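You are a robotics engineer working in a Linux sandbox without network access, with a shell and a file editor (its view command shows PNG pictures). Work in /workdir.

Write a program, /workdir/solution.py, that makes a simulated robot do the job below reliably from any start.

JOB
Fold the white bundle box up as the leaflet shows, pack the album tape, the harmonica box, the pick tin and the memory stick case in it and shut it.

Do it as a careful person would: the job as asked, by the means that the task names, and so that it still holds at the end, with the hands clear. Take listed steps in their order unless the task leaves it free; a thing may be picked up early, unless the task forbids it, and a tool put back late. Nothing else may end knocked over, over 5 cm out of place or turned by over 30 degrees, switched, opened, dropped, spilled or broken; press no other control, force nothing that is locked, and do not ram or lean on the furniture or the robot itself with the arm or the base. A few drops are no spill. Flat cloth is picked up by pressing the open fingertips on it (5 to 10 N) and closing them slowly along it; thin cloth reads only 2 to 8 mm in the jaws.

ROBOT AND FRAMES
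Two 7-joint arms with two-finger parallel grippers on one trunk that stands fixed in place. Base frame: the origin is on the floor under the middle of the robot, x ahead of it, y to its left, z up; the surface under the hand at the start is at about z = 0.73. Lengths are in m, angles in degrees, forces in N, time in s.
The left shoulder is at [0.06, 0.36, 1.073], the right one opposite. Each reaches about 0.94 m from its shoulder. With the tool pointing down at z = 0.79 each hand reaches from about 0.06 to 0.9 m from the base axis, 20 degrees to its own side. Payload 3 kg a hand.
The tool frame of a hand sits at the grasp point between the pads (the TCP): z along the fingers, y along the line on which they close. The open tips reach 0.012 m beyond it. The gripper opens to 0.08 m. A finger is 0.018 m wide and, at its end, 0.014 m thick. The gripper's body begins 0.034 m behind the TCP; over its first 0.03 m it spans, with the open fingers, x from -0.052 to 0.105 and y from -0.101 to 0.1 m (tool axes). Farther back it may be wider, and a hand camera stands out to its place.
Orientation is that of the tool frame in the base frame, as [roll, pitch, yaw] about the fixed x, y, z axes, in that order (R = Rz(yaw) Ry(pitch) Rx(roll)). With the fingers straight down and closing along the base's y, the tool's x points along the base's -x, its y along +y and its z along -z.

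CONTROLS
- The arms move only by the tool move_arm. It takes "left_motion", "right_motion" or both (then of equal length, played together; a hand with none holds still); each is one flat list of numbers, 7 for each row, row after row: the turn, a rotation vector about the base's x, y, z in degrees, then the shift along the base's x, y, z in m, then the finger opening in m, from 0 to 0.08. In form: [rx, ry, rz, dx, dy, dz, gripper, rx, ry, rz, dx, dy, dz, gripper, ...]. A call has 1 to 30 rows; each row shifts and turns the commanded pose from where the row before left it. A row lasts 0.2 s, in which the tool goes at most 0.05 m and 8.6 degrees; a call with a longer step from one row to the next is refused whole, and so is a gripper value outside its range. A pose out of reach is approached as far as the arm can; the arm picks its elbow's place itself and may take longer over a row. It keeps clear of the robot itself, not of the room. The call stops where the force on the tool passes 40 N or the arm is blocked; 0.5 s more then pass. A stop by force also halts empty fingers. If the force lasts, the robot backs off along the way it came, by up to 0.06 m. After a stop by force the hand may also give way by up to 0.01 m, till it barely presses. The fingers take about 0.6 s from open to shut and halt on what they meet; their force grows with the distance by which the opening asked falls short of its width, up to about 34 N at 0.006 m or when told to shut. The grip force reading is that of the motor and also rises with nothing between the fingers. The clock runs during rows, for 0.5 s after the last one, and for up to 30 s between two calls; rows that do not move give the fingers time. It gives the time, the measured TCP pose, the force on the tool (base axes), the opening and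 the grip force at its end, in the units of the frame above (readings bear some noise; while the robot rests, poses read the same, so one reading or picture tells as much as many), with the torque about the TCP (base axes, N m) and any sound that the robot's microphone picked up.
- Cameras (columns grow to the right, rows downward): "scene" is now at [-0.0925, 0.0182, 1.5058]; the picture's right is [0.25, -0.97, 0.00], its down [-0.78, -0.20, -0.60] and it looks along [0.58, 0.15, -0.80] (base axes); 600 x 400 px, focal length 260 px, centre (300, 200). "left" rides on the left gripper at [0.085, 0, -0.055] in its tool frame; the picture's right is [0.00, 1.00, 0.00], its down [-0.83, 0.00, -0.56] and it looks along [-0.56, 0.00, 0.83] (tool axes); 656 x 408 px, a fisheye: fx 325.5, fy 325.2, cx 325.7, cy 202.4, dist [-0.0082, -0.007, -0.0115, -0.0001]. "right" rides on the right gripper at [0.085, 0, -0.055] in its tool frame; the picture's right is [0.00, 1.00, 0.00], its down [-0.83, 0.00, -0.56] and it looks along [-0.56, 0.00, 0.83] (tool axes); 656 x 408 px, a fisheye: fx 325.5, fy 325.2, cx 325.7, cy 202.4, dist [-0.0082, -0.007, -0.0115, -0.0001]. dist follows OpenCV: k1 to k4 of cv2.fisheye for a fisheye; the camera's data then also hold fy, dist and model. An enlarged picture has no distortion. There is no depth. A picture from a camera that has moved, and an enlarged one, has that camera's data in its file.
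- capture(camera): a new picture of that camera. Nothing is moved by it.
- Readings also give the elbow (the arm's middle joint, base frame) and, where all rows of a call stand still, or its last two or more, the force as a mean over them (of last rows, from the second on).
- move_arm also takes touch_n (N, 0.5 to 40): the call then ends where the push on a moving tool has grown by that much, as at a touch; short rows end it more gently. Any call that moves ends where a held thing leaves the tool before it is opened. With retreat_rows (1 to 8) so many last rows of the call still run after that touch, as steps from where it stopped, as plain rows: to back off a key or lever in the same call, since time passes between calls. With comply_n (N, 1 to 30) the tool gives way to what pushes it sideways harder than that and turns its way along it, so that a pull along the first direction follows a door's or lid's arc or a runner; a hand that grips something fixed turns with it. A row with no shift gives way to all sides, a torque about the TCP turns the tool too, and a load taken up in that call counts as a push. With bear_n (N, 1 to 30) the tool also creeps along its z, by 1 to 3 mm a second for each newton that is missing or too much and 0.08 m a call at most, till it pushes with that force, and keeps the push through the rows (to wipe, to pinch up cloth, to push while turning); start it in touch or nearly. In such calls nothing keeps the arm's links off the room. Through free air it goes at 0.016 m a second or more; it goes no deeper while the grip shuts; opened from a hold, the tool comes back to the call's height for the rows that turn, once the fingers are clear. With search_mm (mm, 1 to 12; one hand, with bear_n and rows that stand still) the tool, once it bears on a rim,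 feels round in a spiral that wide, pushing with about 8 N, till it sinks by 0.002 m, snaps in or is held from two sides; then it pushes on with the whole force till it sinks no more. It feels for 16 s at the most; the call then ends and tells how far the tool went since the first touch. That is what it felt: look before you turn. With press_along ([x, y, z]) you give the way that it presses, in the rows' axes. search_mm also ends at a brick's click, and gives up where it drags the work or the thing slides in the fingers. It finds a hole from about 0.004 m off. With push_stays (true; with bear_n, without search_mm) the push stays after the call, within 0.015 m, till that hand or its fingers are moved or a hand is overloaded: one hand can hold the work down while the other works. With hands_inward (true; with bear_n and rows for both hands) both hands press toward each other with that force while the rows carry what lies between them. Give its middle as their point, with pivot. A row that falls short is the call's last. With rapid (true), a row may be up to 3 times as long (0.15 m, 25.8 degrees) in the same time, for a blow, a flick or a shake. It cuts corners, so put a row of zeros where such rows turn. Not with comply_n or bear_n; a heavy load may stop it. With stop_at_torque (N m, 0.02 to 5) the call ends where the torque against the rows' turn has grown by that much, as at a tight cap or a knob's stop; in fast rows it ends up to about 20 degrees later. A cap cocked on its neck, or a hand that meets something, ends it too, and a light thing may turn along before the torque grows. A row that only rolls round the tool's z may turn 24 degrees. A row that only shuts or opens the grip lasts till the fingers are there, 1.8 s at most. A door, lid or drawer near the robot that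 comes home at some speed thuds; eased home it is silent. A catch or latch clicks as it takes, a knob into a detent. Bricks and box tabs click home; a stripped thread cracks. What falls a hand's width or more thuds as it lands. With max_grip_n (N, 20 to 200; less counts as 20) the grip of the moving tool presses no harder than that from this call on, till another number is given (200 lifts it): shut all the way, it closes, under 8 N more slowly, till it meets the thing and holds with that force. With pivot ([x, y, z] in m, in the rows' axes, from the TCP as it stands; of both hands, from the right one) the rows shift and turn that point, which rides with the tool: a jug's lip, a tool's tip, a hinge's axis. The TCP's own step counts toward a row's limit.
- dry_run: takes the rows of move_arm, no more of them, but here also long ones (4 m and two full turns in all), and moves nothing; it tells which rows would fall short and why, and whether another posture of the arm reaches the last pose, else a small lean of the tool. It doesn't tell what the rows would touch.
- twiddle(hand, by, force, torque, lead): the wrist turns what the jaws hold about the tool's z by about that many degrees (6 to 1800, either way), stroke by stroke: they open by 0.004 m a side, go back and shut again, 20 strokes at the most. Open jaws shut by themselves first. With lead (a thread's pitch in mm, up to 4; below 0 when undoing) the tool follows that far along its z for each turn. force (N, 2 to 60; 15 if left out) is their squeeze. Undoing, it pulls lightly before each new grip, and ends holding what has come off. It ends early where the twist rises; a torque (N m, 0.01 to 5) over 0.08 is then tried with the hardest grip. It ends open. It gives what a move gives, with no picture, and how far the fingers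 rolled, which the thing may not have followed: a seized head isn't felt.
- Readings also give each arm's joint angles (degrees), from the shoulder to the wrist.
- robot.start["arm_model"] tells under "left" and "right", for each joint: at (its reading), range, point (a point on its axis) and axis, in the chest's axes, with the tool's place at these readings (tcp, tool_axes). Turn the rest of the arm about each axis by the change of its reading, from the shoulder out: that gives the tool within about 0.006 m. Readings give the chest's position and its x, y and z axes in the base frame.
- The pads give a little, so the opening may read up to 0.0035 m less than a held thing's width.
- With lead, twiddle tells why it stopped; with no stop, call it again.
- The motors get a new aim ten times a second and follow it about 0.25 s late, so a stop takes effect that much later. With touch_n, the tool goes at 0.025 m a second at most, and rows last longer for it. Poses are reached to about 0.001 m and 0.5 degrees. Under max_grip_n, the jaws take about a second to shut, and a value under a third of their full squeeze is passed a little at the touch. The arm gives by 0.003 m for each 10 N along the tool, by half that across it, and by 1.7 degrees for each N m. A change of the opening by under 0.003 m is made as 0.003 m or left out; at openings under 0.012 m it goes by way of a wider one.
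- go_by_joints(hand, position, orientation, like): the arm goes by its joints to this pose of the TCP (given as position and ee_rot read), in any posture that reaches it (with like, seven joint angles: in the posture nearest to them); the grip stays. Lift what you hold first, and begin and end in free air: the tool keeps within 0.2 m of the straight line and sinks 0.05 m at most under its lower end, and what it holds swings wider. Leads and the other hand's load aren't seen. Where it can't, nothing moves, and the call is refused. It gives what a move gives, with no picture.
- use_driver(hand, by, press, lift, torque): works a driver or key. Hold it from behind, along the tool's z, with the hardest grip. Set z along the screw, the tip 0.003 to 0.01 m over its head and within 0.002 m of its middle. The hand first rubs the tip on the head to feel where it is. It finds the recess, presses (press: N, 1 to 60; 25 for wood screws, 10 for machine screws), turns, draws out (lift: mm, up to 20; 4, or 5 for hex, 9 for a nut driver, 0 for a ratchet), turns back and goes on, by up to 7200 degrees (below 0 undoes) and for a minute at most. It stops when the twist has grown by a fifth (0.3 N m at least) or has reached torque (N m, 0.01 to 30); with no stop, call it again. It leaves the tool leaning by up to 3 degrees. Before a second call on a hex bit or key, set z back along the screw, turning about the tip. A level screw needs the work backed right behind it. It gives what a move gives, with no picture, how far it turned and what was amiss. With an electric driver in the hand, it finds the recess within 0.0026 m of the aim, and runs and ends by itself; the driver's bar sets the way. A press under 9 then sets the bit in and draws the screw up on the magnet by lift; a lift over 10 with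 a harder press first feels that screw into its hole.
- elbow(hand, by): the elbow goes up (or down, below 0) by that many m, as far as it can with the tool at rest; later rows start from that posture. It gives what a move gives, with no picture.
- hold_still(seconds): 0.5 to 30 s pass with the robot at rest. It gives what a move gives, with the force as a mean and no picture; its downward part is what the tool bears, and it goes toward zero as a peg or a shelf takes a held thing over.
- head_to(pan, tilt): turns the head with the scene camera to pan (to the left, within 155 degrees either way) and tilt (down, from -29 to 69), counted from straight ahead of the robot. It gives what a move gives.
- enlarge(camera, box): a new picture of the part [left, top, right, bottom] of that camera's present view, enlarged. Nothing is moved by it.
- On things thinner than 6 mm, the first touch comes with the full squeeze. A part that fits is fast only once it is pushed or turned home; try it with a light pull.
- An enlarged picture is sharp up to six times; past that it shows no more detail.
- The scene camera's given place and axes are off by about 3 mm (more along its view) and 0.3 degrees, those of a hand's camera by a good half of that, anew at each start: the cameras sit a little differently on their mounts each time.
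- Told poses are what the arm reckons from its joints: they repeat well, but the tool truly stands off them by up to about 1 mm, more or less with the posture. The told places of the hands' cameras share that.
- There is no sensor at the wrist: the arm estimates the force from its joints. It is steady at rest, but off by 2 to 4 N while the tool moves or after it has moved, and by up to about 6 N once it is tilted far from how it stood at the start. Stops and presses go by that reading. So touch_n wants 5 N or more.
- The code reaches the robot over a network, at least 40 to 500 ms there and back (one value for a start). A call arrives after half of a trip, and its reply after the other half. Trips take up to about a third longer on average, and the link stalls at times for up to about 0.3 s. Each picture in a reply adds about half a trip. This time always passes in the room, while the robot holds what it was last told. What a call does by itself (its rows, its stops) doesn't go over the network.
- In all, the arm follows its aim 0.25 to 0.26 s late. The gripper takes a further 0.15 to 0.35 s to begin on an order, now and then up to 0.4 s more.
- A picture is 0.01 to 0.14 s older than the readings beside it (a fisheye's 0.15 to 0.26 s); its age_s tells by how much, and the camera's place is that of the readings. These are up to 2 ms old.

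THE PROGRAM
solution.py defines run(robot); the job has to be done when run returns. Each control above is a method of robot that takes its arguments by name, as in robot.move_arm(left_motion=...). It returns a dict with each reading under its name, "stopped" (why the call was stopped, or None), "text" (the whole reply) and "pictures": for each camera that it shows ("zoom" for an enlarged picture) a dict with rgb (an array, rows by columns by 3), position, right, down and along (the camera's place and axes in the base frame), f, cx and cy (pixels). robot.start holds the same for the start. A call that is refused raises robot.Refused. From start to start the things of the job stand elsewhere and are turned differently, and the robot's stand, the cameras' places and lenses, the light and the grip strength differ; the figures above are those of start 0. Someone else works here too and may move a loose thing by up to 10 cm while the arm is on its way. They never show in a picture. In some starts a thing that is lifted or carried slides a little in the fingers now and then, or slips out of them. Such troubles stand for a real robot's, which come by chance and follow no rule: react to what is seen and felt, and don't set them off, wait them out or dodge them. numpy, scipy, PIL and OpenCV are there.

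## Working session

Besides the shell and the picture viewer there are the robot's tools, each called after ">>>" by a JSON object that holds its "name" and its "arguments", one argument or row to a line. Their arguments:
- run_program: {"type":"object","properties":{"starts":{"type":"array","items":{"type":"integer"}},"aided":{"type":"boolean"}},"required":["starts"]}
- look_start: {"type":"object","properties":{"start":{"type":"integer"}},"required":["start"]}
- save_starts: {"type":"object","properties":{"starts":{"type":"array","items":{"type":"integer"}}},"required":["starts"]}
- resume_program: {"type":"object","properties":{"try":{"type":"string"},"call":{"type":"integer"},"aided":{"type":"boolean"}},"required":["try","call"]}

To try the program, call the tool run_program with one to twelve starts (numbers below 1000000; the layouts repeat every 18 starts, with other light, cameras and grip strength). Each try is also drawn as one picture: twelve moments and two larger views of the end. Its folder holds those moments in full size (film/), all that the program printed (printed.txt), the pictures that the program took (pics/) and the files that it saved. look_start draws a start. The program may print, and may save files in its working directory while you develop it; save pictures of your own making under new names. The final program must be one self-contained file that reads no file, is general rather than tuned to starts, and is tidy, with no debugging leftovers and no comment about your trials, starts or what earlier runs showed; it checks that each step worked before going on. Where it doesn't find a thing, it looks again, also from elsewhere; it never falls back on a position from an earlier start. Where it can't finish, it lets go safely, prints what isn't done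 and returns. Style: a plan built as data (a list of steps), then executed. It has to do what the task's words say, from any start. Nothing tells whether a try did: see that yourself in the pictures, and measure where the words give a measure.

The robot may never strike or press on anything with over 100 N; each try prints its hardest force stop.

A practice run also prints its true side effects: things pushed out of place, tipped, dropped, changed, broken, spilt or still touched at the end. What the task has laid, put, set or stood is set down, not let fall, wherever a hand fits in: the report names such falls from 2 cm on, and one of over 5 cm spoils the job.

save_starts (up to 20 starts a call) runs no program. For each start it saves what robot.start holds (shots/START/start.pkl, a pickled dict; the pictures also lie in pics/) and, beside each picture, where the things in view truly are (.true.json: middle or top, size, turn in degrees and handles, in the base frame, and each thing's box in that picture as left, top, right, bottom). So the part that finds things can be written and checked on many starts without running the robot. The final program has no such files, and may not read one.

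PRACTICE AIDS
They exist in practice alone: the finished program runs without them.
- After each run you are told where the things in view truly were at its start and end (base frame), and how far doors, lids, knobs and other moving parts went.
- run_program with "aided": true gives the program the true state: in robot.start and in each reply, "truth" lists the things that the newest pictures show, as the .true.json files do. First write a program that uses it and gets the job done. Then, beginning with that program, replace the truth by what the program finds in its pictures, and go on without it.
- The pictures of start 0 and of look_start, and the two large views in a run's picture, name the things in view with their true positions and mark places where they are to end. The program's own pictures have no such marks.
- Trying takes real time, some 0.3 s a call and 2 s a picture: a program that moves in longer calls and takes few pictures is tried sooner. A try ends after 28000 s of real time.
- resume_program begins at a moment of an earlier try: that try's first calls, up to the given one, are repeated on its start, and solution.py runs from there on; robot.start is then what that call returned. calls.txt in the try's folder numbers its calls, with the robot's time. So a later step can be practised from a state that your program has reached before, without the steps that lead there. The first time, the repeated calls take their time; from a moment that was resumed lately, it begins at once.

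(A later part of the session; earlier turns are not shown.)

```bash
cd /workdir; cat dev/wrap.py; cut -c1-200 runs/120_start115/log.txt | sed -n 1,140p
```

```text
# ======== development wrapper
import pickle, base64, traceback, io
np.set_printoptions(precision=1, suppress=True, linewidth=220)
TRUE = {'left side':'near side','right side':'far side','left front ear':'near front ear','right front ear':'far front ear','left back ear':'near back ear','right back ear':'far back ear','front wall':'front','wall top':'top','inner wall':'inner','back wall':'back','lid':'lid','left lid wing':'near wing','right lid wing':'far wing','lid flap':'flap'}
def short(n): return ''.join(w[0] for w in n.split()) if ' ' in n else n
LOGF = io.StringIO()
def log(*a): LOGF.write(' '.join(map(str, a)) + '\n')
class Spy:
    def __init__(s, robot, calls):
        s.robot, s.start, s.Refused, s.calls, s.T, s.fresh, s.t = robot, robot.start, robot.Refused, calls, {}, set(), robot.start.get('t', 0); s.joints = []; s.job = None; s.note(robot.start)
    def note(s, r):
        for t in r.get('truth') or []:
            n = t['name'].replace('white bundle box ', ''); n = TRUE.get(n, n)
            if n in s.T and 'centre' in t and 'now' not in t and np.hypot(*np.subtract(t['centre'], s.T[n]['centre'])[:2]) > .012: log('   MOVED', s.calls, n, 1000 * np.subtract(t['centre'], s.T[n]['centre']), t['yaw'] - s.T[n]['yaw'])
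            s.T[n] = t; s.fresh.add(n)
        s.t = r.get('t', s.t)
    def __getattr__(s, name):
        def call(**k):
            try: r = getattr(s.robot, name)(**k)
            except s.Refused as e: log('   REFUSED', name, e); raise
            s.calls += 1; s.note(r)
            if 'left_position' in r and name not in ('capture', 'enlarge'):
                s.joints.append((s.calls, {x: r[x] for x in r if x.startswith(('left_', 'right_'))}))
                if s.job:
                    a = s.job.arms; old = a.reading; a.reading = r
                    extra = ' | '.join(l[:260] for l in r['text'].split('\n') if not l.startswith(('t:', 'left_', 'right_', 'chest', 'head pan', 'left joints allow', 'right joints allow', 'stops so far')))
                    log(f'   {s.calls} {name[:4]} t{s.t}', *[f'{h[0]} p{a.pose(h).point} f{a.force(h)} g{a.pose(h).opening:.1f}/{r[h+"_finger_force"]:.0f}' for h in HANDS], extra); a.reading = old
            return r
        return call
LOOKS = []
def compare(job, tag, names=()):
    spy = job.robot; b = spy.T.get('white bundle box'); out = ''
    if b:
        e = turn('z', -job.box['yaw']).apply([job.box['x'] - 1000 * b['centre'][0], job.box['y'] - 1000 * b['centre'][1], 0])
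        out = f"err {e[0]:.1f} {e[1]:.1f} yaw {job.box['yaw']:.1f}/{b['yaw']:.0f}" + (f" tilt{b['tilt']}" if b['tilt'] else '') + ('' if 'white bundle box' in spy.fresh else '?')
    for n in TRUE.values():
        t = spy.T[n]['now'] if n in spy.T and n in spy.fresh else None
        if n in names: out += f" {short(n)}={job.box.get(n, 0):.0f}~{names[n]:.0f}/{'?' if t is None else round(t)}"
        elif t is not None and abs(t - job.box.get(n, 0)) > 4: out += f" ({short(n)} {job.box.get(n, 0):.0f}/{t:.0f})"
    log('  ', tag, spy.calls, out); return out
look0 = Job.look
def look(job, cameras, creases=(), *a, **k):
    spy = job.robot; spy.fresh = set(); guess = {**job.box, **job.arms.place._asdict(), **dict(creases)}; c0 = spy.calls
    t0 = time.process_time()
    try: fit = look0(job, cameras, creases, *a, **k); doubt = fit.doubt
    finally: LOOKS.append(dict(step=job.stepno, calls=(c0 + 1, spy.calls), cameras=list(cameras), creases=list(dict(creases)), guess=guess, state=dict(job.box), truth={n: spy.T[n] for n in spy.T}, fresh=set(spy.fresh)))
    job.lastlook = compare(job, f'LOOK n{fit.agreeing}-{fit.conflicting} d{max(doubt["x"], doubt["y"]):.1f} {time.process_time() - t0:.0f}s', {n: doubt[n] for n in dict(creases)})
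    if any(n in spy.fresh and abs(spy.T[n]['now'] - job.box[n]) > 9 and n not in ('top', 'inner') for n in dict(creases)): job.lastlook += ' OFF'
    if CHEAT and spy.T:
        b = spy.T['white bundle box']; st = dict(job.box); fixed = []
        if 'white bundle box' in spy.fresh and (np.hypot(st['x'] - 1000 * b['centre'][0], st['y'] - 1000 * b['centre'][1]) > 4 or abs(st['yaw'] - b['yaw']) > 1.5):
            st.update(x=1000 * b['centre'][0] + .7, y=1000 * b['centre'][1] - 1, yaw=b['yaw']); fixed.append('place')
        for n in TRUE.values():
            if n in spy.fresh and abs(spy.T[n]['now'] - st.get(n, 0)) > 5: st[n] = spy.T[n]['now']; fixed += [short(n)] * (n in dict(creases))
        job.adopt(st)
        if fixed: job.lastlook += ' FIXED ' + ','.join(fixed)
    return fit
CHEAT = False
FITS = []
fit_good0 = fit_good
def fit_good(picture, state, good, guess, span, others=(), faces=None, stay=0.):
    others = list(others); t0 = time.process_time(); sc, f = fit_good0(picture, state, good, guess, span, others, faces, stay); t = SPY.T.get(good.name); out = ''
    if t:
        yaw = t['yaw'] + 90 * (good is CASE); e = turn('z', -yaw).apply([f.x - 1000 * t['centre'][0], f.y - 1000 * t['centre'][1], f.floor + f.height / 2 - 1000 * t['centre'][2] + 730])
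        out = f'err {e} yaw {0 if good is TIN else (f.yaw - yaw + 90) % 180 - 90:.0f} tilt {t["tilt"]}'
    log(f'   FIT {SPY.calls} {good.name[:5]} {picture.camera} score {sc:.2f} w{f.width} fl{f.floor:.0f} jump {np.hypot(f.x - guess.x, f.y - guess.y):.0f} {out} {time.process_time() - t0:.1f}s')
    FITS.append(dict(call=SPY.calls, camera=picture.camera, data={k: v for k, v in picture.data.items() if k != 'rgb'}, white=picture.white, state=dict(state), good=good.name, guess=tuple(guess), span=span, others=[(g.name, tuple(x)) for g, x in others], faces=faces, stay=stay, truth=t))
    return sc, f
Job.look = look
near_end0 = near_end
def near_end(picture, state, good, middle, heading):
    r = near_end0(picture, state, good, middle, heading); t = SPY.T.get(good.name)
    if t: log(f'   HELD slid {r - good.length / 2:.0f} true', turn('z', -heading).apply(1000 * np.array(t['centre']) - (0, 0, 730) - middle), t['tilt'])
    return r
strayed0 = Arms.has_strayed
def has_strayed(arms, hand, aim):
    r = strayed0(arms, hand, aim); m = arms.measured(hand).point - aim.point; f = np.linalg.norm(arms.force(hand))
    if np.linalg.norm(m) > 3 + .7 * f: log('   STRAY', SPY.calls, hand, r, m, round(f))
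    return r
Arms.has_strayed = has_strayed
STEPS = [step for stage in PLAN for step in stage.steps]
class Stop(BaseException): pass
print0 = print
def print(*a): print0(' !', *a); log(' !!', *a)
take_step0, perform0, run0 = take_step, perform, run
STATES = {}
def snap(job, k):
    st = {n: v for n, v in job.__dict__.items() if n not in ('robot', 'arms')}; st['stations'] = {n: tuple(v) for n, v in job.stations.items()}; st['goods'] = {g.name: tuple(v) for g, v in job.goods.items()}; st['grip'] = None; st.pop('hemmed_in', 0)
    st['arms'] = dict(place=tuple(job.arms.place), **{n: {h: (p.point, p.rot.as_quat(), p.opening) for h, p in getattr(job.arms, n).items()} for n in ('told', 'aims')})
    STATES.setdefault(k, (SPY.calls, pickle.dumps(st)))
def take_step(job, step):
    global FIRST
    k = [s is step for s in STEPS].index(True)
    if k < FIRST: return
    FIRST = 0; snap(job, k)
    if k > LAST: raise Stop()
    job.stepno, job.lastlook = k, ''; log(f'== {k} {step.what} (call {SPY.calls})')
    try: take_step0(job, step)
    except Exception as e: log(" @", [f.name+":"+str(f.lineno) for f in traceback.extract_tb(e.__traceback__)][-6:-2], str(e)[:150]); print0(k, 'TROUBLE at call', SPY.calls); raise
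    if 'FIXED' in job.lastlook or 'OFF' in job.lastlook and k < 35 or VERBOSE: print0(k, round(SPY.t), job.lastlook)
def perform(job, stage):
    if [s is stage.steps[-1] for s in STEPS].index(True) < FIRST: return True
    return perform0(job, stage)
init0 = Job.__init__
def init(job, spy):
    init0(job, spy); spy.job = job
    if RESUME:
        st = pickle.loads(base64.b64decode(RESUME[1])); arms = st.pop('arms'); job.__dict__.update(st)
        job.arms.place = Place(*arms['place'])
        for k in ('told', 'aims'): setattr(job.arms, k, {h: Pose(p, Rotation.from_quat(q), g) for h, (p, q, g) in arms[k].items()})
    job.stations = {n: Place(*v) for n, v in job.stations.items()}; job.goods = {g: Found(*job.goods[g.name]) for g in GOODS if g.name in job.goods}
Job.__init__ = init
VERBOSE = False
def run(robot):
    global SPY
    SPY = spy = Spy(robot, RESUME[0] if RESUME else 0)
    try: run0(spy)
    except Stop: pass
    except Exception as e: print0('CRASH', repr(e)); log(traceback.format_exc())
    finally:
        if spy.T:
            spy.fresh = set()
            for c in CAMERAS: spy.capture(camera=c)
            print0('END', *[f'{short(n)}={spy.T[n]["now"]:.0f}' for n in TRUE.values() if n in spy.T])
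        open('log.txt', 'w').write(LOGF.getvalue()); pickle.dump(dict(states=STATES, looks=LOOKS, joints=spy.joints, fits=FITS), open('dev.pkl', 'wb'))
== 0 find the blank and the goods (call 0)
   FIT 3 album scene score 1.17 w17 fl9 jump 83 err [-2.6 -4.2  0.5] yaw -1 tilt 90 0.4s
   FIT 3 harmo scene score 1.55 w34 fl9 jump 29 err [-1.9 -1.2  0. ] yaw 0 tilt 0 0.6s
   FIT 3 pick  scene score 1.69 w50 fl9 jump 120 err [-2.  -0.2  0. ] yaw 0 tilt 0 0.1s
   FIT 3 memor scene score 1.59 w38 fl9 jump 97 err [-2.1  0.8  0.5] yaw -2 tilt 0 0.4s
== 1 lay the blank square (call 3)
   4 move t8.2 l p[ 70.  161.4 144. ] f[-1.7 -0.8 -2.4] g0.0/29 r p[ -19.7 -104.9  143. ] f[ 0.7 -0.3 -0.3] g0.0/31 
   LOOK n204-0 d0.3 0s 7 err -1.8 1.2 yaw -10.8/-11
   8 move t12.2 l p[ 70.4 161.6  25.6] f[ 0.2 -1.5 -3.3] g0.0/30 r p[ -19.  -104.8   24.6] f[-0.8  0.  -0.1] g0.0/30 
   9 move t13.9 l p[ 70.2 161.6  15.8] f[-2.7 -2.3  4.9] g0.0/30 r p[ -19.8 -104.8   15.8] f[-2.  -2.   8.1] g0.0/30 
   MOVED 10 white bundle box [-28.  -9.   0.] 8.0
   10 move t19.8 l p[ -2.8 154.4  15.6] f[ 2.6 -2.   6.7] g0.0/29 r p[ -32.  -123.3   15.9] f[1.3 4.6 6.1] g0.0/31 
   11 move t21.4 l p[ 70.  161.9 143.4] f[-1.7 -1.7 -1.5] g0.0/30 r p[ -19.8 -105.   142.8] f[-0.2 -1.2 -0.5] g0.0/30 
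   LOOK n231-0 d0.3 0s 14 err -1.3 1.2 yaw -2.7/-3
   15 move t25.2 l p[ 70.4 161.   26.3] f[ 0.1 -0.8  0.2] g0.0/29 r p[ -19.3 -104.4   25.7] f[-1.  -0.5  0.2] g0.0/30 
   16 move t26.9 l p[ 70.7 161.3  15.8] f[-2.4 -2.3  7.5] g0.0/29 r p[ -19.5 -104.9   15.6] f[-3.7 -3.   7.3] g0.0/31 
   17 move t30.4 l p[ 47.7 163.2  16. ] f[ 2.4 -0.5  6. ] g0.0/29 r p[ -22.5 -108.5   15.6] f[-0.7  2.   6. ] g0.0/30 
   18 move t32.1 l p[ 69.6 161.4 144.3] f[-1.7 -1.6 -0.6] g0.0/29 r p[ -20.2 -105.3  143.9] f[-0.3  0.2 -0.4] g0.0/31 
   LOOK n191-1 d0.3 1s 21 err -1.7 0.5 yaw 0.3/0
== 2 calibrate the cameras (call 21)
   25 go_b t38.9 l p[133.2  50.1 100.4] f[-0.7  0.1 -1.9] g0.0/29 r p[ -19.4 -107.1  143.7] f[-0.3 -0.6 -0.4] g0.0/31 
   26 move t41.5 l p[133.4  50.3 100.5] f[-0.6  0.3 -2. ] g75.9/0 r p[ -19.5 -107.   143.7] f[-0.3 -0.6 -0.4] g0.0/31 
   27 go_b t44.0 l p[133.2  50.4 100.6] f[-0.7  0.3 -2. ] g75.9/0 r p[-143.5  -58.9   97.6] f[ 0.2  1.1 -1.4] g0.0/30 
   28 move t45.5 l p[133.3  50.4 100.5] f[-0.6  0.4 -2. ] g75.9/0 r p[-143.8  -58.8   97.5] f[ 1.1  0.7 -0.9] g60.2/0 
   29 move t46.9 l p[133.2  50.2 100.6] f[-0.5 -0.2 -1.7] g75.9/0 r p[-143.6   30.9   63.4] f[-1.1 -0.1 -0.5] g60.2/0 
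== 3 reach the sides (call 31)
   32 go_b t50.1 l p[133.3  49.9 100.6] f[-0.2  0.2 -1.6] g75.9/0 r p[-143.6   32.1   62.9] f[-1.2 -0.5 -0.1] g60.2/0 
   33 move t51.1 l p[133.3  50.  100.6] f[-0.3  0.2 -1.5] g75.9/0 r p[-143.5   32.1   62.9] f[-1.1 -0.6 -0.1] g60.2/0 
   34 go_b t52.8 l p[133.3  49.7 100.6] f[-0.5  0.2 -1.5] g75.9/0 r p[-143.3  -58.6   98.1] f[-0.4  1.   0.4] g60.2/0 
   35 move t53.9 l p[133.3  50.  100.6] f[-0.3  0.2 -1.4] g75.9/0 r p[-143.3  -58.6   98.2] f[-0.7  1.2  0.3] g60.2/0 
   36 move t55.3 l p[133.2  49.9 100.6] f[-0.4  0.2 -1.5] g75.9/0 r p[-143.6   31.3   63. ] f[-0.3  0.5  0.4] g60.2/0 
== 4 start the far side's crease (call 36)
   37 move t56.6 l p[133.   49.7  45.8] f[-1.5 -1.   0.4] g75.9/0 r p[-136.9   28.2   43.2] f[-0.9  0.  -0.2] g79.9/0 
   38 move t58.0 l p[133.4  50.3  19.4] f[-1.  -2.1 -0.7] g75.9/0 r p[-136.4   28.    17.4] f[-0.2  0.   0.6] g79.9/0 
   39 move t59.6 l p[131.2  49.9  14.3] f[-1.5 -1.3  1.3] g75.9/0 r p[-134.6   28.3   14.4] f[-1.6  1.6  3.2] g79.9/0 
   40 move t61.9 l p[119.3  50.6  14.4] f[ 9.6 -0.5 -1.7] g77.2/5 r p[-122.6   28.3   14.6] f[-9.2 -0.7  5.8] g79.9/0 
   41 move t63.7 l p[118.6  50.9  16. ] f[15.8 -1.  -2.1] g78.0/8 r p[-122.6   28.4   14.5] f[-14.   -9.2  20.9] g79.9/0 
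   42 move t66.0 l p[116.1  51.2  28.4] f[18.9  0.1  0.1] g78.6/10 r p[-122.7   28.5   14.5] f[-14.   -8.9  21. ] g79.9/0 
   43 move t67.9 l p[113.5  51.   35.3] f[17.3  1.   2.1] g78.3/10 r p[-122.7   28.6   14.5] f[-13.9  -8.5  20.5] g79.9/0 
   44 move t69.8 l p[110.1  50.9  41.6] f[17.1  2.5  4.9] g78.3/9 r p[-122.7   28.6   14.5] f[-13.9  -8.7  20.8] g79.9/0 
   45 move t71.6 l p[105.5  51.   47.7] f[15.8  0.2  7.9] g78.0/9 r p[-122.7   28.6   14.5] f[-13.8  -8.4  20.5] g79.9/0 
   46 move t74.1 l p[117.2  49.9  32.9] f[-0.5 -1.2  0.1] g75.9/0 r p[-119.8   28.4   14.5] f[-8.5 -2.7 11. ] g79.9/0 
   47 move t75.5 l p[120.3  50.4  33.3] f[-1.5 -1.7 -0.4] g75.9/0 r p[-120.2   27.9   14.5] f[0.4 0.2 4.3] g79.9/0 
   48 move t77.2 l p[132.5  50.   28. ] f[-2.7 -1.2 -0.3] g75.9/0 r p[-136.4   27.7   21.1] f[ 0.1  0.3 -0.7] g79.9/0 
   49 move t78.4 l p[132.6  50.3  56.2] f[-1.7 -1.4 -2.1] g75.9/0 r p[-136.6   28.1   53.5] f[-2.   0.   0.3] g79.9/0 
   LOOK n126-0 d0.6 1s 52 err -1.0 -0.0 yaw 0.7/1 fs=18~3/18
== 5 start the near side's crease (call 52)
   53 move t82.1 l p[135.9  71.8  44.6] f[-1.9 -1.8 -2.3] g79.9/0 r p[-135.1   50.    44.7] f[-0.7  0.   0.4] g74.0/0 
   54 move t83.6 l p[136.   72.2  17.9] f[-0.8 -1.6 -0.4] g79.9/0 r p[-134.2   49.8   18.7] f[-0.7  1.3  1.4] g74.0/0 
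   55 move t85.0 l p[134.   72.4  13.4] f[-1.2 -0.9  1.9] g79.9/0 r p[-132.2   50.2   13.2] f[-2.5  1.3  2.5] g74.0/0 
   56 move t87.3 l p[121.5  72.2  15.1] f[ 8.7 -2.8  0.5] g79.9/1 r p[-131.2   50.8   13.4] f[-27.6  -4.6   7.5] g75.9/6 
   57 move t89.1 l p[121.   72.5  13.4] f[10.9 -1.8 14.7] g80.2/1 r p[-131.7   50.7   13.4] f[-14.7   0.3   4.7] g75.1/4 
   58 move t91.4 l p[119.7  72.4  13.2] f[ 5.5 -1.1 15.8] g80.2/0 r p[-117.2   48.5   24.5] f[ 1.5 -0.3  0.6] g74.0/0 
   59 move t93.3 l p[119.5  72.4  13.2] f[ 5.8 -1.9 16.4] g80.2/0 r p[-115.2   49.6   29.9] f[-0.2  0.7 -1.3] g74.0/0 
   60 move t95.1 l p[119.5  72.4  13.2] f[ 5.6 -1.9 16.2] g80.2/1 r p[-110.    50.2   35.6] f[-0.2  1.3  0.4] g74.0/0 
   61 move t97.0 l p[119.4  72.4  13.2] f[ 5.4 -1.8 16.4] g80.2/0 r p[-110.2   49.6   36.3] f[-0.2  0.8  0. ] g74.0/0 
   STRAY 61 right True [-5.7 -0.4 -5.3] 1
   62 move t98.4 l p[119.4  72.4  13.2] f[ 5.3 -1.9 16.3] g80.2/0 r p[-110.1   49.6   36.3] f[-0.2  0.7  0. ] g74.0/0 
   STRAY 62 right True [-5.6 -0.4 -5.3] 1
   63 move t100.1 l p[117.6  72.6  13.1] f[ 3.  -2.5  6.6] g79.9/0 r p[-118.3   49.8   32.4] f[-0.8  0.6 -0.5] g74.0/0 
   64 move t101.6 l p[121.1  72.6  13.5] f[-0.6 -1.9 -1.3] g79.9/0 r p[-122.1   50.3   32.3] f[-0.3  0.7 -1. ] g74.0/0 
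   65 move t103.4 l p[136.2  72.4  21.6] f[-2.2 -0.9 -0.8] g79.9/0 r p[-133.7   50.7   27.9] f[-0.3  0.1  0.8] g74.0/0 
   66 move t104.6 l p[135.8  71.9  53.2] f[ 0.1 -2.1 -1.2] g79.9/0 r p[-133.5   50.1   55.1] f[-0.3  1.2  0.7] g74.0/0 
   LOOK n125-0 d0.6 1s 69 err -0.9 -0.2 yaw 0.3/0 ns=-0~1/0
 !! start the near side's crease: the card has sprung back
   70 move t107.9 l p[135.9  71.7  43.6] f[ 0.2 -0.3 -0.7] g79.9/0 r p[-134.2   50.    45.9] f[-1.3  0.9  0. ] g74.0/0 
   71 move t109.4 l p[136.1  72.5  17.1] f[-1.9  0.6 -0.4] g79.9/0 r p[-133.3   50.5   19.2] f[-1.1  0.3 -0.3] g74.0/0 
   72 move t110.8 l p[134.3  72.2  13.7] f[-1.9 -0.9  1.9] g79.9/0 r p[-131.2   51.    13.9] f[-1.6 -0.1  1.1] g74.0/0 
   73 move t112.9 l p[120.5  72.5  13.7] f[ 3.5 -0.7  0.5] g79.9/0 r p[-128.5   50.7   13.7] f[-22.7  -4.8   3.7] g75.9/7 
   74 move t114.8 l p[119.8  72.5  13.1] f[ 9.1 -0.5 16.4] g79.9/0 r p[-128.8   50.7   13.7] f[-16.2  -4.    3. ] g75.3/5 
   75 move t117.0 l p[119.2  72.6  13.1] f[ 6.2 -0.3 17.6] g79.9/0 r p[-118.3   50.3   24.5] f[0.4 0.7 0. ] g74.0/0 
   76 move t118.9 l p[119.   72.6  13.1] f[ 5.6 -0.3 17.8] g80.2/0 r p[-113.4   50.4   30.7] f[-0.5  0.3 -2.5] g74.0/0 
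   77 move t120.7 l p[118.9  72.6  13.1] f[ 5.2 -0.1 17.9] g80.2/0 r p[-110.2   50.    34.4] f[-1.1  0.7 -0.5] g74.0/0 
   78 move t122.6 l p[118.9  72.6  13.1] f[ 5.1 -0.2 18. ] g80.2/1 r p[-110.2   50.    34.4] f[-1.1  0.7 -0.4] g74.0/0 
   STRAY 78 right True [-7.5 -0.  -7.2] 1
   79 move t123.7 l p[118.8  72.6  13.1] f[ 4.9 -0.2 18. ] g80.2/0 r p[-110.2   50.    34.4] f[-1.1  0.7 -0.5] g74.0/0 right hand out of reach, approached as far as the arm can: row 1 (row 1: the arm 
   80 move t126.1 l p[116.6  72.6  13.5] f[-2.5  0.1  2.7] g79.9/0 r p[-107.2   50.5   38.3] f[-0.5 -0.1 -0.3] g74.0/0 stopped in row 4 (left hand): the arm was blocked (hand on something outside); th
   81 move t127.5 l p[116.7  72.6  13.3] f[-4.   2.4 23.2] g79.9/0 r p[-102.    49.4   41.5] f[ 0.2  0.7 -1.2] g74.0/0 
   82 move t129.8 l p[116.7  72.6  13.4] f[-1.5  0.8 12.3] g79.9/0 r p[-118.6   49.9   32.4] f[ 0.3  0.6 -0.4] g74.0/0 
   83 move t131.3 l p[120.2  72.6  13.7] f[-3.5 -0.6  0.6] g79.9/0 r p[-122.1   49.9   32.3] f[-1.4 -0.6 -1.6] g74.0/0 
   84 move t133.2 l p[137.1  72.7  21.5] f[-2.4 -0.5 -1.4] g79.9/0 r p[-134.    50.3   26.9] f[ 0.3 -0.  -0.2] g74.0/0 
   85 move t134.2 l p[137.4  73.2  53.1] f[-1.2 -0.2 -2.4] g79.9/0 r p[-133.2   50.    54.9] f[ 0.4  1.4 -0.1] g74.0/0 
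   LOOK n114-0 d0.7 0s 88 err -1.2 0.1 yaw 0.0/0 ns=0~1/0
 !! start the near side's crease: the card has sprung back
   89 move t137.7 l p[136.8  72.   42.8] f[-1.7 -1.4 -1.7] g79.9/0 r p[-133.7   50.4   45.1] f[-0.6  0.9  0.6] g74.0/0 
   90 move t139.1 l p[137.   72.1  16.7] f[-1.3 -1.9 -1.9] g79.9/0 r p[-134.1   50.3   18.6] f[-0.2 -0.9 -0.4] g74.0/0 
   91 move t140.6 l p[135.6  72.   13.7] f[ 0.5 -0.7  2.2] g79.9/0 r p[-131.9   50.2   13.7] f[-1.4  0.   2.1] g74.0/0 
   92 move t142.8 l p[120.1  72.6  13.7] f[ 3.2 -1.4  1.5] g79.9/0 r p[-127.7   50.2   13.5] f[-22.9  -4.6   6.3] g75.6/6 
   93 move t144.9 l p[119.9  72.6  13.2] f[10.2  0.6 15.7] g79.7/0 r p[-127.8   50.2   13.5] f[-16.   -3.5   5.1] g75.3/6 
   94 move t147.2 l p[119.7  72.3  13.3] f[ 8.4 -0.  16.6] g79.9/0 r p[-117.4   50.1   24.2] f[0.3 0.3 0.3] g74.0/0 
   95 move t149.0 l p[119.5  72.2  13.3] f[ 7.5  0.2 16.9] g79.9/0 r p[-112.9   50.    30.1] f[-1.7  0.6  0.2] g74.0/0 
   96 move t150.9 l p[119.4  72.2  13.3] f[ 7.2  0.2 17. ] g79.9/0 r p[-107.3   50.2   35.7] f[-0.5  1.3 -0.5] g74.0/0 
   97 move t152.7 l p[119.3  72.1  13.3] f[ 7.1  0.2 16.9] g79.9/0 r p[-102.4   49.6   41.2] f[-0.8 -0.2 -1.1] g74.0/0 
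   98 move t154.9 l p[117.5  72.7  13.4] f[ 3.8 -2.   8.6] g79.7/0 r p[-118.9   49.6   31.8] f[-1.1  0.2  0.3] g74.0/0 
   99 move t156.4 l p[120.5  72.9  13.9] f[-1.2 -1.9 -0.5] g79.9/0 r p[-123.1   50.1   32. ] f[-0.4  0.6 -0.9] g74.0/0 
   100 move t158.3 l p[136.9  72.6  21.4] f[-2.7 -1.9 -1.4] g79.9/0 r p[-134.7   49.9   26.3] f[-0.2 -0.4  1. ] g74.0/0 
   101 move t159.5 l p[137.1  72.7  53.5] f[-1.8 -2.  -1.9] g79.9/0 r p[-134.4   49.3   54.2] f[-0.8 -0.3  0.2] g74.0/0 
   LOOK n113-0 d0.7 0s 104 err -1.3 0.2 yaw -0.0/0 ns=0~1/0
 !! start the near side's crease: the card has sprung back
 @ [] could not start the near side's crease
 !! raise the sides: could not start the near side's crease
   105 move t165.4 l p[140.2  72.5  53.3] f[-1.9 -2.4 -1.2] g79.9/0 r p[-134.6   48.8  183.5] f[-1.1 -0.1 -2.1] g79.9/0 right hand out of reach, approached as far as the arm can: row 12 (row 12: the a
   106 move t167.5 l p[139.1  72.2  53.4] f[-1.4 -1.4 -0.6] g79.9/0 r p[-134.4   48.9  188.1] f[-0.7  1.  -0.8] g79.9/0 
   107 move t170.8 l p[140.2  72.4 189.7] f[ 0.3  0.4 -3.8] g79.9/0 r p[-134.3   48.9  188. ] f[-0.5  0.5 -0.6] g79.9/0 
   REFUSED go_by_joints it found no way there; nothing moved
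   108 move t174.8 l p[ 69.9 249.8 250. ] f[ 0.8 -2.5 -2.6] g59.9/0 r p[-134.3   48.9  188.1] f[-2.   1.7  0.7] g79.9/0 
   109 go_b t177.3 l p[ 70.2 249.5 249.8] f[ 0.5 -2.1 -2.1] g59.9/0 r p[ -30.  -130.2  210. ] f[-1.   1.5 -1. ] g79.9/0 
   110 move t178.8 l p[ 70.1 249.6 249.8] f[ 0.4 -2.1 -2.1] g59.9/0 r p[ -30.  -130.2  210.1] f[-0.7  1.3 -0.6] g59.9/0 
   LOOK n242-0 d0.3 9s 113 err -1.2 0.2 yaw -0.2/0 ns=-0~3/0 fs=16~1/?
== 3 reach the sides (call 113)
   114 go_b t192.4 l p[133.2  49.5 100.9] f[-1.6 -0.1 -1.2] g59.9/0 r p[ -29.6 -130.4  210. ] f[-1.6 -0.1 -0.1] g59.9/0 
   115 move t194.1 l p[133.8  50.8 100.6] f[-2.2 -0.5 -0.9] g75.9/0 r p[ -29.6 -130.3  210.1] f[-1.7  0.1 -0.2] g59.9/0 
   116 go_b t196.4 l p[133.8  50.9 100.6] f[-1.7 -0.6 -0.8] g75.9/0 r p[-143.7  -58.2   97.3] f[ 0.7  0.8 -0.9] g59.9/0 
   117 move t197.4 l p[133.9  50.8 100.6] f[-1.6 -0.6 -0.9] g75.9/0 r p[-143.6  -59.4   98.8] f[0.4 1.  0.1] g59.9/0 
   118 move t198.9 l p[133.8  50.8 100.7] f[-2.  -0.6 -0.8] g75.9/0 r p[-143.5   31.1   63.1] f[-1.1 -0.4 -0.2] g59.9/0 
== 4 start the far side's crease (call 118)
== 5 start the near side's crease (call 118)
   119 move t200.4 l p[136.7  71.9  43.7] f[-1.1 -1.5 -0.5] g79.9/0 r p[-134.4   49.8   45.7] f[-1.   0.3  0.3] g74.8/0 
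   120 move t201.8 l p[136.4  72.4  17.2] f[-3.  -1.1 -0.4] g79.9/0 r p[-133.8   49.    19.6] f[-0.7  1.1  1. ] g74.8/0 
   121 move t203.3 l p[134.8  72.4  13.3] f[-1.3 -0.2  2.4] g79.9/0 r p[-132.    49.2   13.7] f[-0.9 -1.   1. ] g74.8/0 
   122 move t205.6 l p[119.4  72.7  13.2] f[-0.5 -0.2  2.5] g79.9/0 r p[-124.5   49.8   13.8] f[-15.4  -4.5   3.8] g75.9/5 
   123 move t207.6 l p[118.7  72.7  13.1] f[ 7.2 -0.8 18.4] g79.4/0 r p[-124.6   49.8   13.8] f[-15.1  -3.9   3.5] g75.9/5 
   124 move t209.9 l p[119.   72.8  13.2] f[ 7.7 -0.5 18.4] g78.8/0 r p[-122.5   49.8   23.4] f[-15.3  -2.2  -1.1] g76.4/7 
   125 move t211.7 l p[118.9  72.9  13.2] f[ 7.8 -0.3 18. ] g79.1/0 r p[-119.6   49.5   29.1] f[-18.7  -1.8  -1.3] g76.7/8 
   126 move t213.6 l p[119.1  73.   13.1] f[ 8.4  0.  18. ] g79.1/0 r p[-118.    50.    32.3] f[-17.5  -3.7   1.2] g76.7/8 
   127 move t215.5 l p[119.2  73.   13.1] f[ 8.5  0.1 18. ] g79.1/0 r p[-117.9   50.1   32.5] f[-16.6  -3.5   1.3] g76.7/8 
   STRAY 127 right False [-15.6   0.1  -9.1] 17
   128 move t217.7 l p[116.7  72.5  13.1] f[ 3.3 -0.1  8.9] g79.9/0 r p[-124.2   49.8   24.5] f[-1.4  0.4 -0.6] g74.8/0 
   STRAY 128 right True [-5.6 -0.1 -8. ] 2
   129 move t219.2 l p[116.4  72.5  13.1] f[ 2.4 -0.1  9.1] g79.9/0 r p[-118.6   49.5   32.5] f[ 0.2  0.1 -1.1] g74.8/0 
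   130 move t220.7 l p[118.8  73.1  13.5] f[-3.9 -0.9  0.6] g79.9/0 r p[-121.9   49.2   32.6] f[0.6 0.1 0.2] g74.8/0 
   131 move t222.5 l p[136.5  72.6  21.8] f[-3.  -0.7 -1.3] g79.9/0 r p[-134.4   49.4   27.6] f[-1.3  1.6 -0.9] g74.8/0 
   132 move t223.6 l p[135.8  73.3  53.6] f[-1.3 -1.1 -1.9] g79.9/0 r p[-133.8   48.8   54.9] f[-0.3  0.7 -0.9] g74.8/0 
   LOOK n99-0 d0.6 0s 135 err -1.3 -0.1 yaw 0.1/0 ns=7~2/8
== 6 turn the hands (call 135)
   136 move t229.9 l p[178.8  28.7  82.3] f[-1.3 -0.9 -0.9] g75.9/0 r p[-171.5  -28.8   57.9] f[-0.9 -0.1 -0.1] g75.6/0 
== 7 raise the far side (call 136)
   137 move t231.3 l p[172.4  28.5  23.8] f[-0.8 -1.6 -0.1] g75.9/0 r p[-172.2  -28.4   24.8] f[-1.7  1.3  0.6] g75.6/0 
   138 move t233.4 l p[164.4  30.2  19.4] f[ 5.  -1.6  0.5] g75.9/0 r p[-164.8  -28.2   15.7] f[-6.9 -2.7  0.2] g75.9/0 
   139 move t240.1 l p[86.1 29.3 44.2] f[ 5.5 -2.8  3.4] g76.1/0 r p[-163.6  -28.6   15.4] f[-5.   0.4 -0.9] g75.9/0 
```

```bash
cd /workdir; grep -n "LOOK\|!!\|==" runs/120_start115/log.txt | sed -n 20,60p | cut -c1-150; echo; awk '/== 5/,/== 7/' runs/120_start112/log.txt | cut -c1-190 | grep -v "f\[.\{1,5\} .\{1,5\} .\{1,5\}\] g.* r p\[.*\] f\[ *-\?[0-3]\.[0-9 ] *-\?[0-3]\.[0-9 ] *-\?[0-3]\.[0-9 ]\] g[0-9.]*/0 $" | head -90; grep -n "stopped" runs/120_start110/log.txt | cut -c1-330
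```

```text
116:== 4 start the far side's crease (call 118)
117:== 5 start the near side's crease (call 118)
134:   LOOK n99-0 d0.6 0s 135 err -1.3 -0.1 yaw 0.1/0 ns=7~2/8
135:== 6 turn the hands (call 135)
137:== 7 raise the far side (call 136)
143:   LOOK n168-0 d0.5 1s 144 err -0.4 0.7 yaw 0.2/0 fs=81~0/81
144:== 8 raise the near side (call 144)
150:   LOOK n189-0 d0.5 1s 152 err 0.3 0.8 yaw 0.7/1 ns=80~1/83
151:== 9 hold the floor down (call 152)
158:   LOOK n151-0 d0.4 1s 161 err -0.4 0.4 yaw 0.4/1
161:== 10 fold the near back ear (call 163)
165:   LOOK n94-0 d0.7 2s 168 err -1.2 -1.3 yaw 0.4/0 ns=75~3/75 nbe=86~3/87
166:== 11 fold the far back ear (call 168)
170:   LOOK n92-0 d0.5 2s 173 err -0.6 -0.5 yaw 0.6/0 fs=70~1/69 fbe=88~3/88
171:== 12 hold the sides upright (call 173)
178:   LOOK n122-0 d0.6 0s 181 err -1.0 0.2 yaw 0.7/1 ns=89~2/90 fs=90~1/90

== 5 start the near side's crease (call 53)
   57 move t81.6 l p[119.7  72.6  14.8] f[4.3 0.4 3.7] g79.7/0 r p[-127.9   50.5   13.3] f[-23.4  -5.4   4.8] g79.7/9 
   58 move t83.5 l p[119.1  72.8  14.3] f[ 8.6  1.1 21.5] g79.2/0 r p[-128.2   50.3   13.4] f[-14.7  -1.1   2.2] g79.0/7 
   STRAY 61 right False [-2.7 -1.  -2.9] 1
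   STRAY 62 right True [-8.5 -1.3 -8. ] 2
   63 move t91.6 l p[118.8  72.8  14.3] f[ 6.9  1.2 22.2] g79.7/0 r p[-109.7   49.1   33.6] f[ 0.1 -0.6 -1.2] g76.1/0 right hand out of reach, approached as far as the arm can: row 1 (row 1:
   64 move t93.9 l p[116.7  73.2  14.6] f[-0.4  0.3  2.3] g79.9/0 r p[-107.5   49.7   36.5] f[ 0.3 -0.5 -0.1] g76.1/0 stopped in row 4 (left hand): the arm was blocked (hand on something out
   LOOK n109-0 d0.5 1s 72 err 0.1 -0.7 yaw 3.4/3 ns=0~1/0
 !! start the near side's crease: the card has sprung back
   76 move t111.9 l p[121.5  72.8  14.7] f[3.9 1.5 5.2] g79.4/0 r p[-126.7   50.1   13.2] f[-21.8  -7.5   7.2] g78.5/6 
   77 move t113.6 l p[121.4  72.8  14.4] f[ 5.8 -0.3 19.3] g79.2/0 r p[-126.7   50.1   13.2] f[-16.1  -3.1   3.7] g78.5/6 
   78 move t116.2 l p[121.4  72.9  14.4] f[ 5.2 -0.7 19.8] g79.2/0 r p[-126.    49.2   15.1] f[-16.2   3.3 -13.2] g79.4/8 
   LOOK n106-0 d0.5 1s 88 err 0.2 0.1 yaw 3.5/4 ns=1~1/0
 !! start the near side's crease: the card has sprung back
   92 move t134.5 l p[121.6  72.9  14.8] f[4.  1.1 3.9] g79.4/0 r p[-127.7   50.8   13. ] f[-21.1  -9.1   8.1] g78.5/6 
   93 move t136.2 l p[121.6  72.9  14.4] f[ 5.  -0.3 20.5] g79.4/0 r p[-127.7   50.8   13. ] f[-13.1  -3.9   3.9] g78.7/6 
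   94 move t138.3 l p[121.6  72.9  14.4] f[ 4.6 -0.8 20.8] g79.4/0 r p[-126.8   50.3   14.7] f[-17.3   0.9 -13.6] g79.7/9 
   LOOK n112-0 d0.5 0s 104 err 0.3 -0.6 yaw 3.6/4 ns=0~1/0
 !! start the near side's crease: the card has sprung back
 @ [] could not start the near side's crease
 !! raise the sides: could not start the near side's crease
   REFUSED go_by_joints it found no way there; nothing moved
   LOOK n302-1 d0.3 7s 112 err 0.4 -0.7 yaw 3.6/4 ns=0~2/0 fs=16~1/?
== 3 reach the sides (call 112)
== 4 start the far side's crease (call 117)
== 5 start the near side's crease (call 117)
   121 move t188.6 l p[119.1  71.5  14.8] f[3.  0.5 4.1] g79.7/0 r p[-128.4   49.2   13.9] f[-23.9  -7.5   6. ] g79.7/9 
   122 move t190.5 l p[118.1  71.5  14.3] f[ 7.5  2.5 21.7] g79.0/0 r p[-128.6   49.    14. ] f[-14.9  -2.8   3.7] g79.2/7 
   123 move t192.6 l p[118.1  71.5  14.3] f[ 7.1  2.5 21.8] g79.0/0 r p[-123.9   48.7   23.3] f[-12.2  -0.6  -1.8] g78.7/6 
   124 move t194.2 l p[118.4  71.6  14.3] f[ 8.3  2.5 21.3] g78.5/0 r p[-121.7   48.6   28.8] f[-16.1  -1.7  -1.8] g79.2/7 
   STRAY 126 right True [-8.4 -1.4 -8. ] 2
   127 move t198.6 l p[117.9  71.5  14.3] f[ 6.1  2.4 22.5] g79.2/0 r p[-111.1   49.1   33.6] f[ 0.2 -1.3  0.1] g76.3/0 right hand out of reach, approached as far as the arm can: row 1 (row 
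   128 move t200.8 l p[116.1  72.1  14.4] f[-2.7  0.4  5.3] g79.9/0 r p[-107.8   49.8   38.5] f[ 0.1 -0.4  0.1] g76.3/0 stopped in row 4 (left hand): the arm was blocked (hand on something o
   LOOK n109-0 d0.5 1s 136 err -0.0 0.2 yaw 4.0/4 ns=0~1/0
 !! start the near side's crease: the card has sprung back
   140 move t215.6 l p[121.3  72.3  14.9] f[4.3 1.  6.1] g79.4/0 r p[-126.2   50.4   13.2] f[-21.   -5.7   6. ] g78.5/6 
   141 move t217.3 l p[120.4  72.2  14.4] f[11.3  2.1 20.5] g78.7/0 r p[-126.3   50.3   13.2] f[-15.5  -2.7   4.5] g78.5/6 
   142 move t219.9 l p[120.1  72.3  14.4] f[ 9.6  1.8 21.1] g79.2/0 r p[-125.4   49.7   14.4] f[-17.5   3.3 -13.8] g79.7/9 
   LOOK n106-0 d0.5 0s 152 err 0.3 -0.0 yaw 4.1/4 ns=1~1/1
 !! start the near side's crease: the card has sprung back
   156 move t238.2 l p[120.9  71.9  14.8] f[4.4 0.1 5.7] g79.2/0 r p[-126.4   49.8   13.2] f[-21.2  -6.9   6. ] g78.5/6 
   157 move t239.9 l p[120.6  72.   14.3] f[10.5  0.2 22.8] g79.0/0 r p[-126.5   49.8   13.3] f[-15.4  -3.6   4.3] g78.5/6 
   158 move t242.5 l p[120.4  71.9  14.3] f[ 9.4 -0.1 23.3] g79.4/0 r p[-125.9   49.1   14.6] f[-17.5   3.5 -12.4] g79.9/9 
   LOOK n104-0 d0.5 0s 168 err -0.4 -0.1 yaw 4.3/4 ns=3~1/2
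 !! start the near side's crease: the card has sprung back
 @ [] could not start the near side's crease
 !! raise the sides: could not start the near side's crease
   REFUSED go_by_joints it found no way there; nothing moved
   LOOK n292-1 d0.3 8s 176 err -0.7 -0.3 yaw 4.3/4 ns=4~2/2 fs=15~1/?
== 3 reach the sides (call 176)
== 4 start the far side's crease (call 181)
== 5 start the near side's crease (call 181)
   185 move t293.1 l p[119.5  72.2  14.8] f[2.9 1.3 4.2] g79.7/0 r p[-125.6   49.    14.1] f[-19.8  -5.6   3.7] g79.7/9 
   186 move t295.0 l p[118.5  72.4  14.3] f[11.4  0.8 17.1] g78.2/0 r p[-126.4   49.    14.5] f[-15.   -5.4   2.6] g78.7/6 
   187 move t297.1 l p[118.6  72.5  14.3] f[11.8  0.9 16.8] g78.0/0 r p[-124.5   49.6   23.9] f[-17.4  -3.3  -2.3] g79.4/8 
   188 move t298.8 l p[118.6  72.6  14.3] f[12.   1.2 16.8] g78.0/0 r p[-121.7   49.4   31.5] f[-18.6  -3.5  -1.1] g79.7/8 
   189 move t300.5 l p[118.7  72.7  14.3] f[12.   1.3 16.7] g78.0/0 r p[-120.4   49.9   33.4] f[-18.3  -3.   -0.4] g79.4/8 
   190 move t302.2 l p[118.7  72.7  14.3] f[12.   1.3 16.8] g78.0/0 r p[-120.1   49.9   33.6] f[-17.9  -3.   -0.2] g79.4/8 
   STRAY 190 right False [-15.1  -1.2  -8. ] 18
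   191 move t304.1 l p[117.   72.2  14.5] f[ 7.5  1.3 11.6] g79.0/0 r p[-125.    48.7   24.6] f[-2.5  0.2 -0.4] g76.6/1 
   STRAY 191 right True [-7.1 -1.9 -8. ] 3
   192 move t305.4 l p[116.8  72.2  14.5] f[ 7.4  1.6 11.3] g79.0/0 r p[-122.1   50.2   31.8] f[-11.3  -2.1  -1.8] g78.0/5 
   193 move t306.7 l p[119.4  72.2  15. ] f[1.3 1.4 4.2] g79.7/0 r p[-121.    49.8   32. ] f[-3.7 -0.1 -1.4] g76.6/1 
   LOOK n110-0 d0.5 1s 198 err -0.1 -0.3 yaw 4.5/4 ns=11~2/10
== 6 turn the hands (call 198)
== 7 raise the far side (call 199)
41:   45 move t74.8 l p[102.3  50.2  43.5] f[-1.6  0.8 -0.5] g75.7/0 r p[-119.3   29.3   13.9] f[ 1.1 -2.4 -0.7] g80.0/0 stopped in row 5 (right hand): the force on the tool passed its limit at 40 N (the readings are from after the stop); the commanded pose is now the measured one
```

```bash
cd /workdir; grep -h "out of reach" runs/120_start11*/log.txt | cut -c1-20,110-420 | head; awk '/== 4/,/== 6/' runs/120_start110/log.txt | cut -c1-150
```

```text
   63 move t91.6 l p g76.1/0 right hand out of reach, approached as far as the arm can: row 1 (row 1: the arm would meet the other arm; short by 0.004 m and 0.0 degrees)
   127 move t198.6 l1] g76.3/0 right hand out of reach, approached as far as the arm can: row 1 (row 1: the arm would meet the other arm; short by 0.004 m and 0.0 degrees)
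   79 move t123.7 l ] g74.0/0 right hand out of reach, approached as far as the arm can: row 1 (row 1: the arm would meet the other arm; short by 0.003 m and 0.0 degrees)
   105 move t165.4 l1] g79.9/0 right hand out of reach, approached as far as the arm can: row 12 (row 12: the arm would meet the other arm; short by 0.005 m and 0.0 degrees)
== 4 start the far side's crease (call 36)
   37 move t59.6 l p[133.5  50.2  45.1] f[-1.2 -0.5  1.1] g75.7/0 r p[-135.4   27.8   43.2] f[ 1.3 -1.8 -2.2] g80.0/0 
   38 move t61.1 l p[133.5  49.1  19.3] f[-1.6  0.9  0. ] g75.7/0 r p[-135.1   28.1   17.2] f[ 2.7 -2.6 -1.1] g80.0/0 
   39 move t62.6 l p[131.5  49.4  15. ] f[-2.3  2.2  4.9] g75.5/0 r p[-133.7   28.1   14.1] f[ 0.5 -2.5  1.3] g80.0/0 
   40 move t64.9 l p[120.3  50.5  15.7] f[10.4  0.9 -0.5] g76.7/5 r p[-121.9   29.    14. ] f[-9.8 -2.2  5. ] g80.0/0 
   41 move t66.8 l p[119.8  51.   16.1] f[16.2  0.2 -0.6] g77.5/8 r p[-121.8   29.2   13.7] f[-18.7 -11.   22.4] g80.0/0 
   42 move t69.1 l p[117.9  51.   27.6] f[18.5  0.5 -0.8] g77.7/10 r p[-121.8   29.2   13.7] f[-18.7 -10.8  22.5] g80.0/0 
   43 move t71.0 l p[115.5  50.9  34.9] f[17.2  1.6  1.1] g77.5/9 r p[-121.7   29.3   13.7] f[-18.3 -10.6  22.2] g80.0/0 
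   44 move t72.9 l p[111.7  50.7  41.8] f[16.9  2.1  4. ] g77.5/8 r p[-121.7   29.3   13.7] f[-18.3 -10.6  22.2] g80.0/0 
   45 move t74.8 l p[102.3  50.2  43.5] f[-1.6  0.8 -0.5] g75.7/0 r p[-119.3   29.3   13.9] f[ 1.1 -2.4 -0.7] g80.0/0 stopped in row 5 (right hand): t
   46 move t76.3 l p[99.7 50.1 41.8] f[0.2 1.6 0.5] g75.7/0 r p[-119.1   29.7   13.6] f[-6.  -7.  18.1] g79.8/0 
   47 move t78.6 l p[117.4  50.2  32.2] f[-1.1 -0.1  0. ] g75.7/0 r p[-118.9   29.8   13.7] f[-4.6 -3.1  8.4] g79.8/0 
   48 move t80.1 l p[121.1  50.2  32.7] f[-0.8 -0.4  0.3] g75.7/0 r p[-122.3   28.7   14.1] f[ 2.9 -2.  -0.2] g80.0/0 
   49 move t82.0 l p[133.5  50.5  27.3] f[-1.4 -0.2  0.6] g75.7/0 r p[-136.8   28.7   21.8] f[ 0.3 -1.2 -2.6] g80.0/0 
   50 move t83.1 l p[133.1  50.8  55. ] f[-0.9  1.5 -0.6] g75.7/0 r p[-137.2   27.7   53.6] f[ 0.  -1.3 -2.2] g80.0/0 
   LOOK n181-1 d0.7 1s 53 err 0.1 0.2 yaw -0.1/0 fs=13~1/13
== 5 start the near side's crease (call 53)
   54 move t87.3 l p[136.6  73.4  43.4] f[-1.7  1.9  0.2] g79.8/0 r p[-149.2   50.9   44.2] f[ 1.9  0.2 -2.5] g46.5/0 
   55 move t88.8 l p[136.3  72.5  17.1] f[-0.5  0.6  0.9] g79.8/0 r p[-149.4   50.6   18.1] f[ 1.1 -2.5 -0.5] g46.5/0 
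   56 move t90.3 l p[135.   72.9  14.2] f[1.9 1.6 4.4] g79.5/0 r p[-147.5   50.4   13.7] f[ 0.1 -3.9  2.9] g46.2/0 
   57 move t92.6 l p[120.9  72.8  14.3] f[ 4.5 -0.6  4.2] g80.0/0 r p[-135.3   50.9   14.2] f[-6.9 -3.8  3.8] g47.0/4 
   58 move t94.5 l p[120.9  72.8  13.8] f[ 8.9  2.3 17.9] g79.8/1 r p[-134.9   51.    14.1] f[-12.4  -4.5   4.6] g47.5/5 
   59 move t96.8 l p[121.4  72.9  13.8] f[11.1  1.7 17.2] g79.8/0 r p[-133.    50.2   21.6] f[-16.6  -2.5  -2.9] g48.3/9 
   60 move t98.8 l p[122.4  72.9  13.9] f[13.8  1.6 16.6] g79.8/0 r p[-130.9   50.2   27. ] f[-19.2  -3.4  -2.4] g48.5/10 
   61 move t100.7 l p[122.8  72.9  14. ] f[14.7  1.5 16.5] g79.8/0 r p[-127.8   50.5   34.5] f[-19.1  -2.8   1.2] g48.5/10 
   62 move t102.6 l p[122.9  72.9  14. ] f[15.1  1.5 16.3] g79.8/0 r p[-124.3   50.6   40.8] f[-19.7  -3.5   5.6] g48.5/10 
   63 move t104.9 l p[118.8  72.4  14.1] f[ 4.2  0.9 10. ] g80.0/2 r p[-132.7   49.5   31. ] f[ 1.4 -2.  -0.4] g46.5/0 
   64 move t106.4 l p[120.4  71.9  14.1] f[-1.4  0.9  3.6] g79.8/1 r p[-136.9   49.7   31.2] f[ 1.6 -1.5 -0.1] g46.5/0 
   65 move t108.3 l p[136.7  72.3  21.6] f[-2.5  0.5  0.1] g79.8/0 r p[-149.4   49.7   26.7] f[ 0.2 -0.5  0.1] g46.5/0 
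   66 move t109.4 l p[136.7  73.1  52.4] f[-0.   0.8 -1.1] g79.8/0 r p[-148.6   49.9   54.2] f[ 1.1 -0.1 -1.3] g46.5/0 
   LOOK n167-1 d0.6 3s 69 err -0.3 0.1 yaw -0.3/0 ns=11~3/13
== 6 turn the hands (call 69)
```

```bash
cd /workdir; for f in runs/11[5-8]_start*/log.txt; do s=$(echo $f | sed 's/.*start\([0-9]*\).*/\1/'); echo -n "$f L$((s%18)) "; awk '/== 4 /,/== 6 /' $f | grep LOOK | awk '{printf "%s ", $NF}'; awk '/== 7 /,/== 9 /' $f | grep LOOK | grep -o "[fn]s=[^ ]*" | tr '\n' ' '; echo -n " | ";  awk '/== 21 /,/== 26 /' $f | grep LOOK | grep -o "[fn]w=[^ ]*" | tr '\n' ' '; echo; done
```

```text
runs/115_start21/log.txt L3 fs=17~1/17 ns=11~2/13 fs=81~0/80 ns=81~1/83  | fw=16~1/15 nw=16~4/11 fw=98~1/98 nw=91~2/92 
runs/115_start24/log.txt L6 fs=17~1/18 ns=14~2/13 fs=81~0/80 ns=81~0/83  | fw=15~1/16 nw=11~2/10 fw=99~1/98 nw=92~1/94 
runs/115_start27/log.txt L9 fs=18~1/18 ns=9~14/13 fs=81~0/80 ns=82~1/83  | fw=17~1/16 nw=13~1/12 fw=99~1/99 nw=91~3/92 
runs/115_start29/log.txt L11 fs=18~1/18 ns=1~2/0 ns=14~2/13 fs=81~0/81 ns=82~1/83  | fw=17~1/17 nw=13~1/11 fw=98~1/98 nw=89~1/91 
runs/115_start31/log.txt L13 fs=16~2/18 ns=13~2/12 fs=80~1/80 ns=82~1/82  | fw=17~1/17 nw=11~1/11 fw=101~1/101 nw=92~1/93 
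runs/115_start32/log.txt L14 fs=18~1/17 ns=9~15/12 fs=80~0/80 ns=80~1/82  | fw=11~1/10 nw=11~2/10 fw=98~1/98 nw=91~1/93 
runs/115_start37/log.txt L1 fs=11~1/10 ns=14~2/13 fs=80~0/80 ns=82~1/83  | fw=17~1/16 nw=11~3/11 fw=99~1/99 nw=93~15/96 
runs/115_start40/log.txt L4 fs=15~3/17 ns=9~2/8 fs=76~0/75 ns=82~1/84  | fw=16~1/16 nw=7~3/10 fw=99~1/100 nw=93~2/94 
runs/115_start43/log.txt L7 fs=16~1/16 ns=6~2/6 ns=10~2/11 fs=44~2/16 fs=49~1/16 fs=50~1/16 ns=4~3/5 fs=16~1/? ns=10~2/11 fs=77~1/77 ns=81~1/83  | fw=17~1/16 nw=7~2/11 fw=100~1/100 nw=92~1/93 
runs/116_start26/log.txt L8 fs=17~1/17 ns=13~1/12 fs=80~0/80 ns=81~1/83  | fw=16~1/16 nw=13~1/12 fw=101~1/100 nw=88~1/90 
runs/116_start28/log.txt L10 fs=18~1/18 ns=10~14/13 fs=81~0/80 ns=82~1/83  | fw=16~1/16 nw=8~1/9 fw=99~1/98 nw=92~15/92 
runs/116_start33/log.txt L15 fs=17~1/17 ns=11~2/13 fs=80~0/80 ns=81~1/83  | fw=16~1/16 nw=11~2/10 fw=98~1/98 nw=89~1/92 
runs/116_start34/log.txt L16 fs=18~1/18 ns=12~2/11 fs=81~0/81 ns=82~1/84  | fw=12~1/12 nw=10~1/10 fw=98~1/98 nw=88~1/89 
runs/116_start35/log.txt L17 fs=19~1/19 ns=11~2/12 fs=79~1/80 ns=81~1/83  | fw=18~1/18 nw=10~1/9 fw=98~1/98 nw=4~1/6 nw=91~2/93 
runs/116_start36/log.txt L0 fs=13~1/13 ns=13~2/12 fs=80~0/80 ns=81~1/82  | fw=11~1/11 nw=12~1/11 fw=98~1/98 nw=91~2/92 
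runs/116_start38/log.txt L2 fs=18~1/18 ns=13~2/12 fs=80~1/80 ns=83~1/83  | fw=16~1/15 nw=11~1/10 fw=99~1/99 nw=92~14/95 
runs/116_start41/log.txt L5 fs=19~1/18 ns=10~3/12 fs=80~1/80 ns=81~1/82  | fw=16~1/15 nw=18~3/10 fw=98~1/98 nw=96~2/98 
runs/116_start48/log.txt L12 fs=9~1/10 ns=8~14/13 fs=81~0/80 ns=81~1/83  | fw=16~1/16 nw=10~1/10 fw=98~1/98 nw=92~15/90 
runs/117_start26/log.txt L8  | 
runs/118_start33/log.txt L15  | 
```

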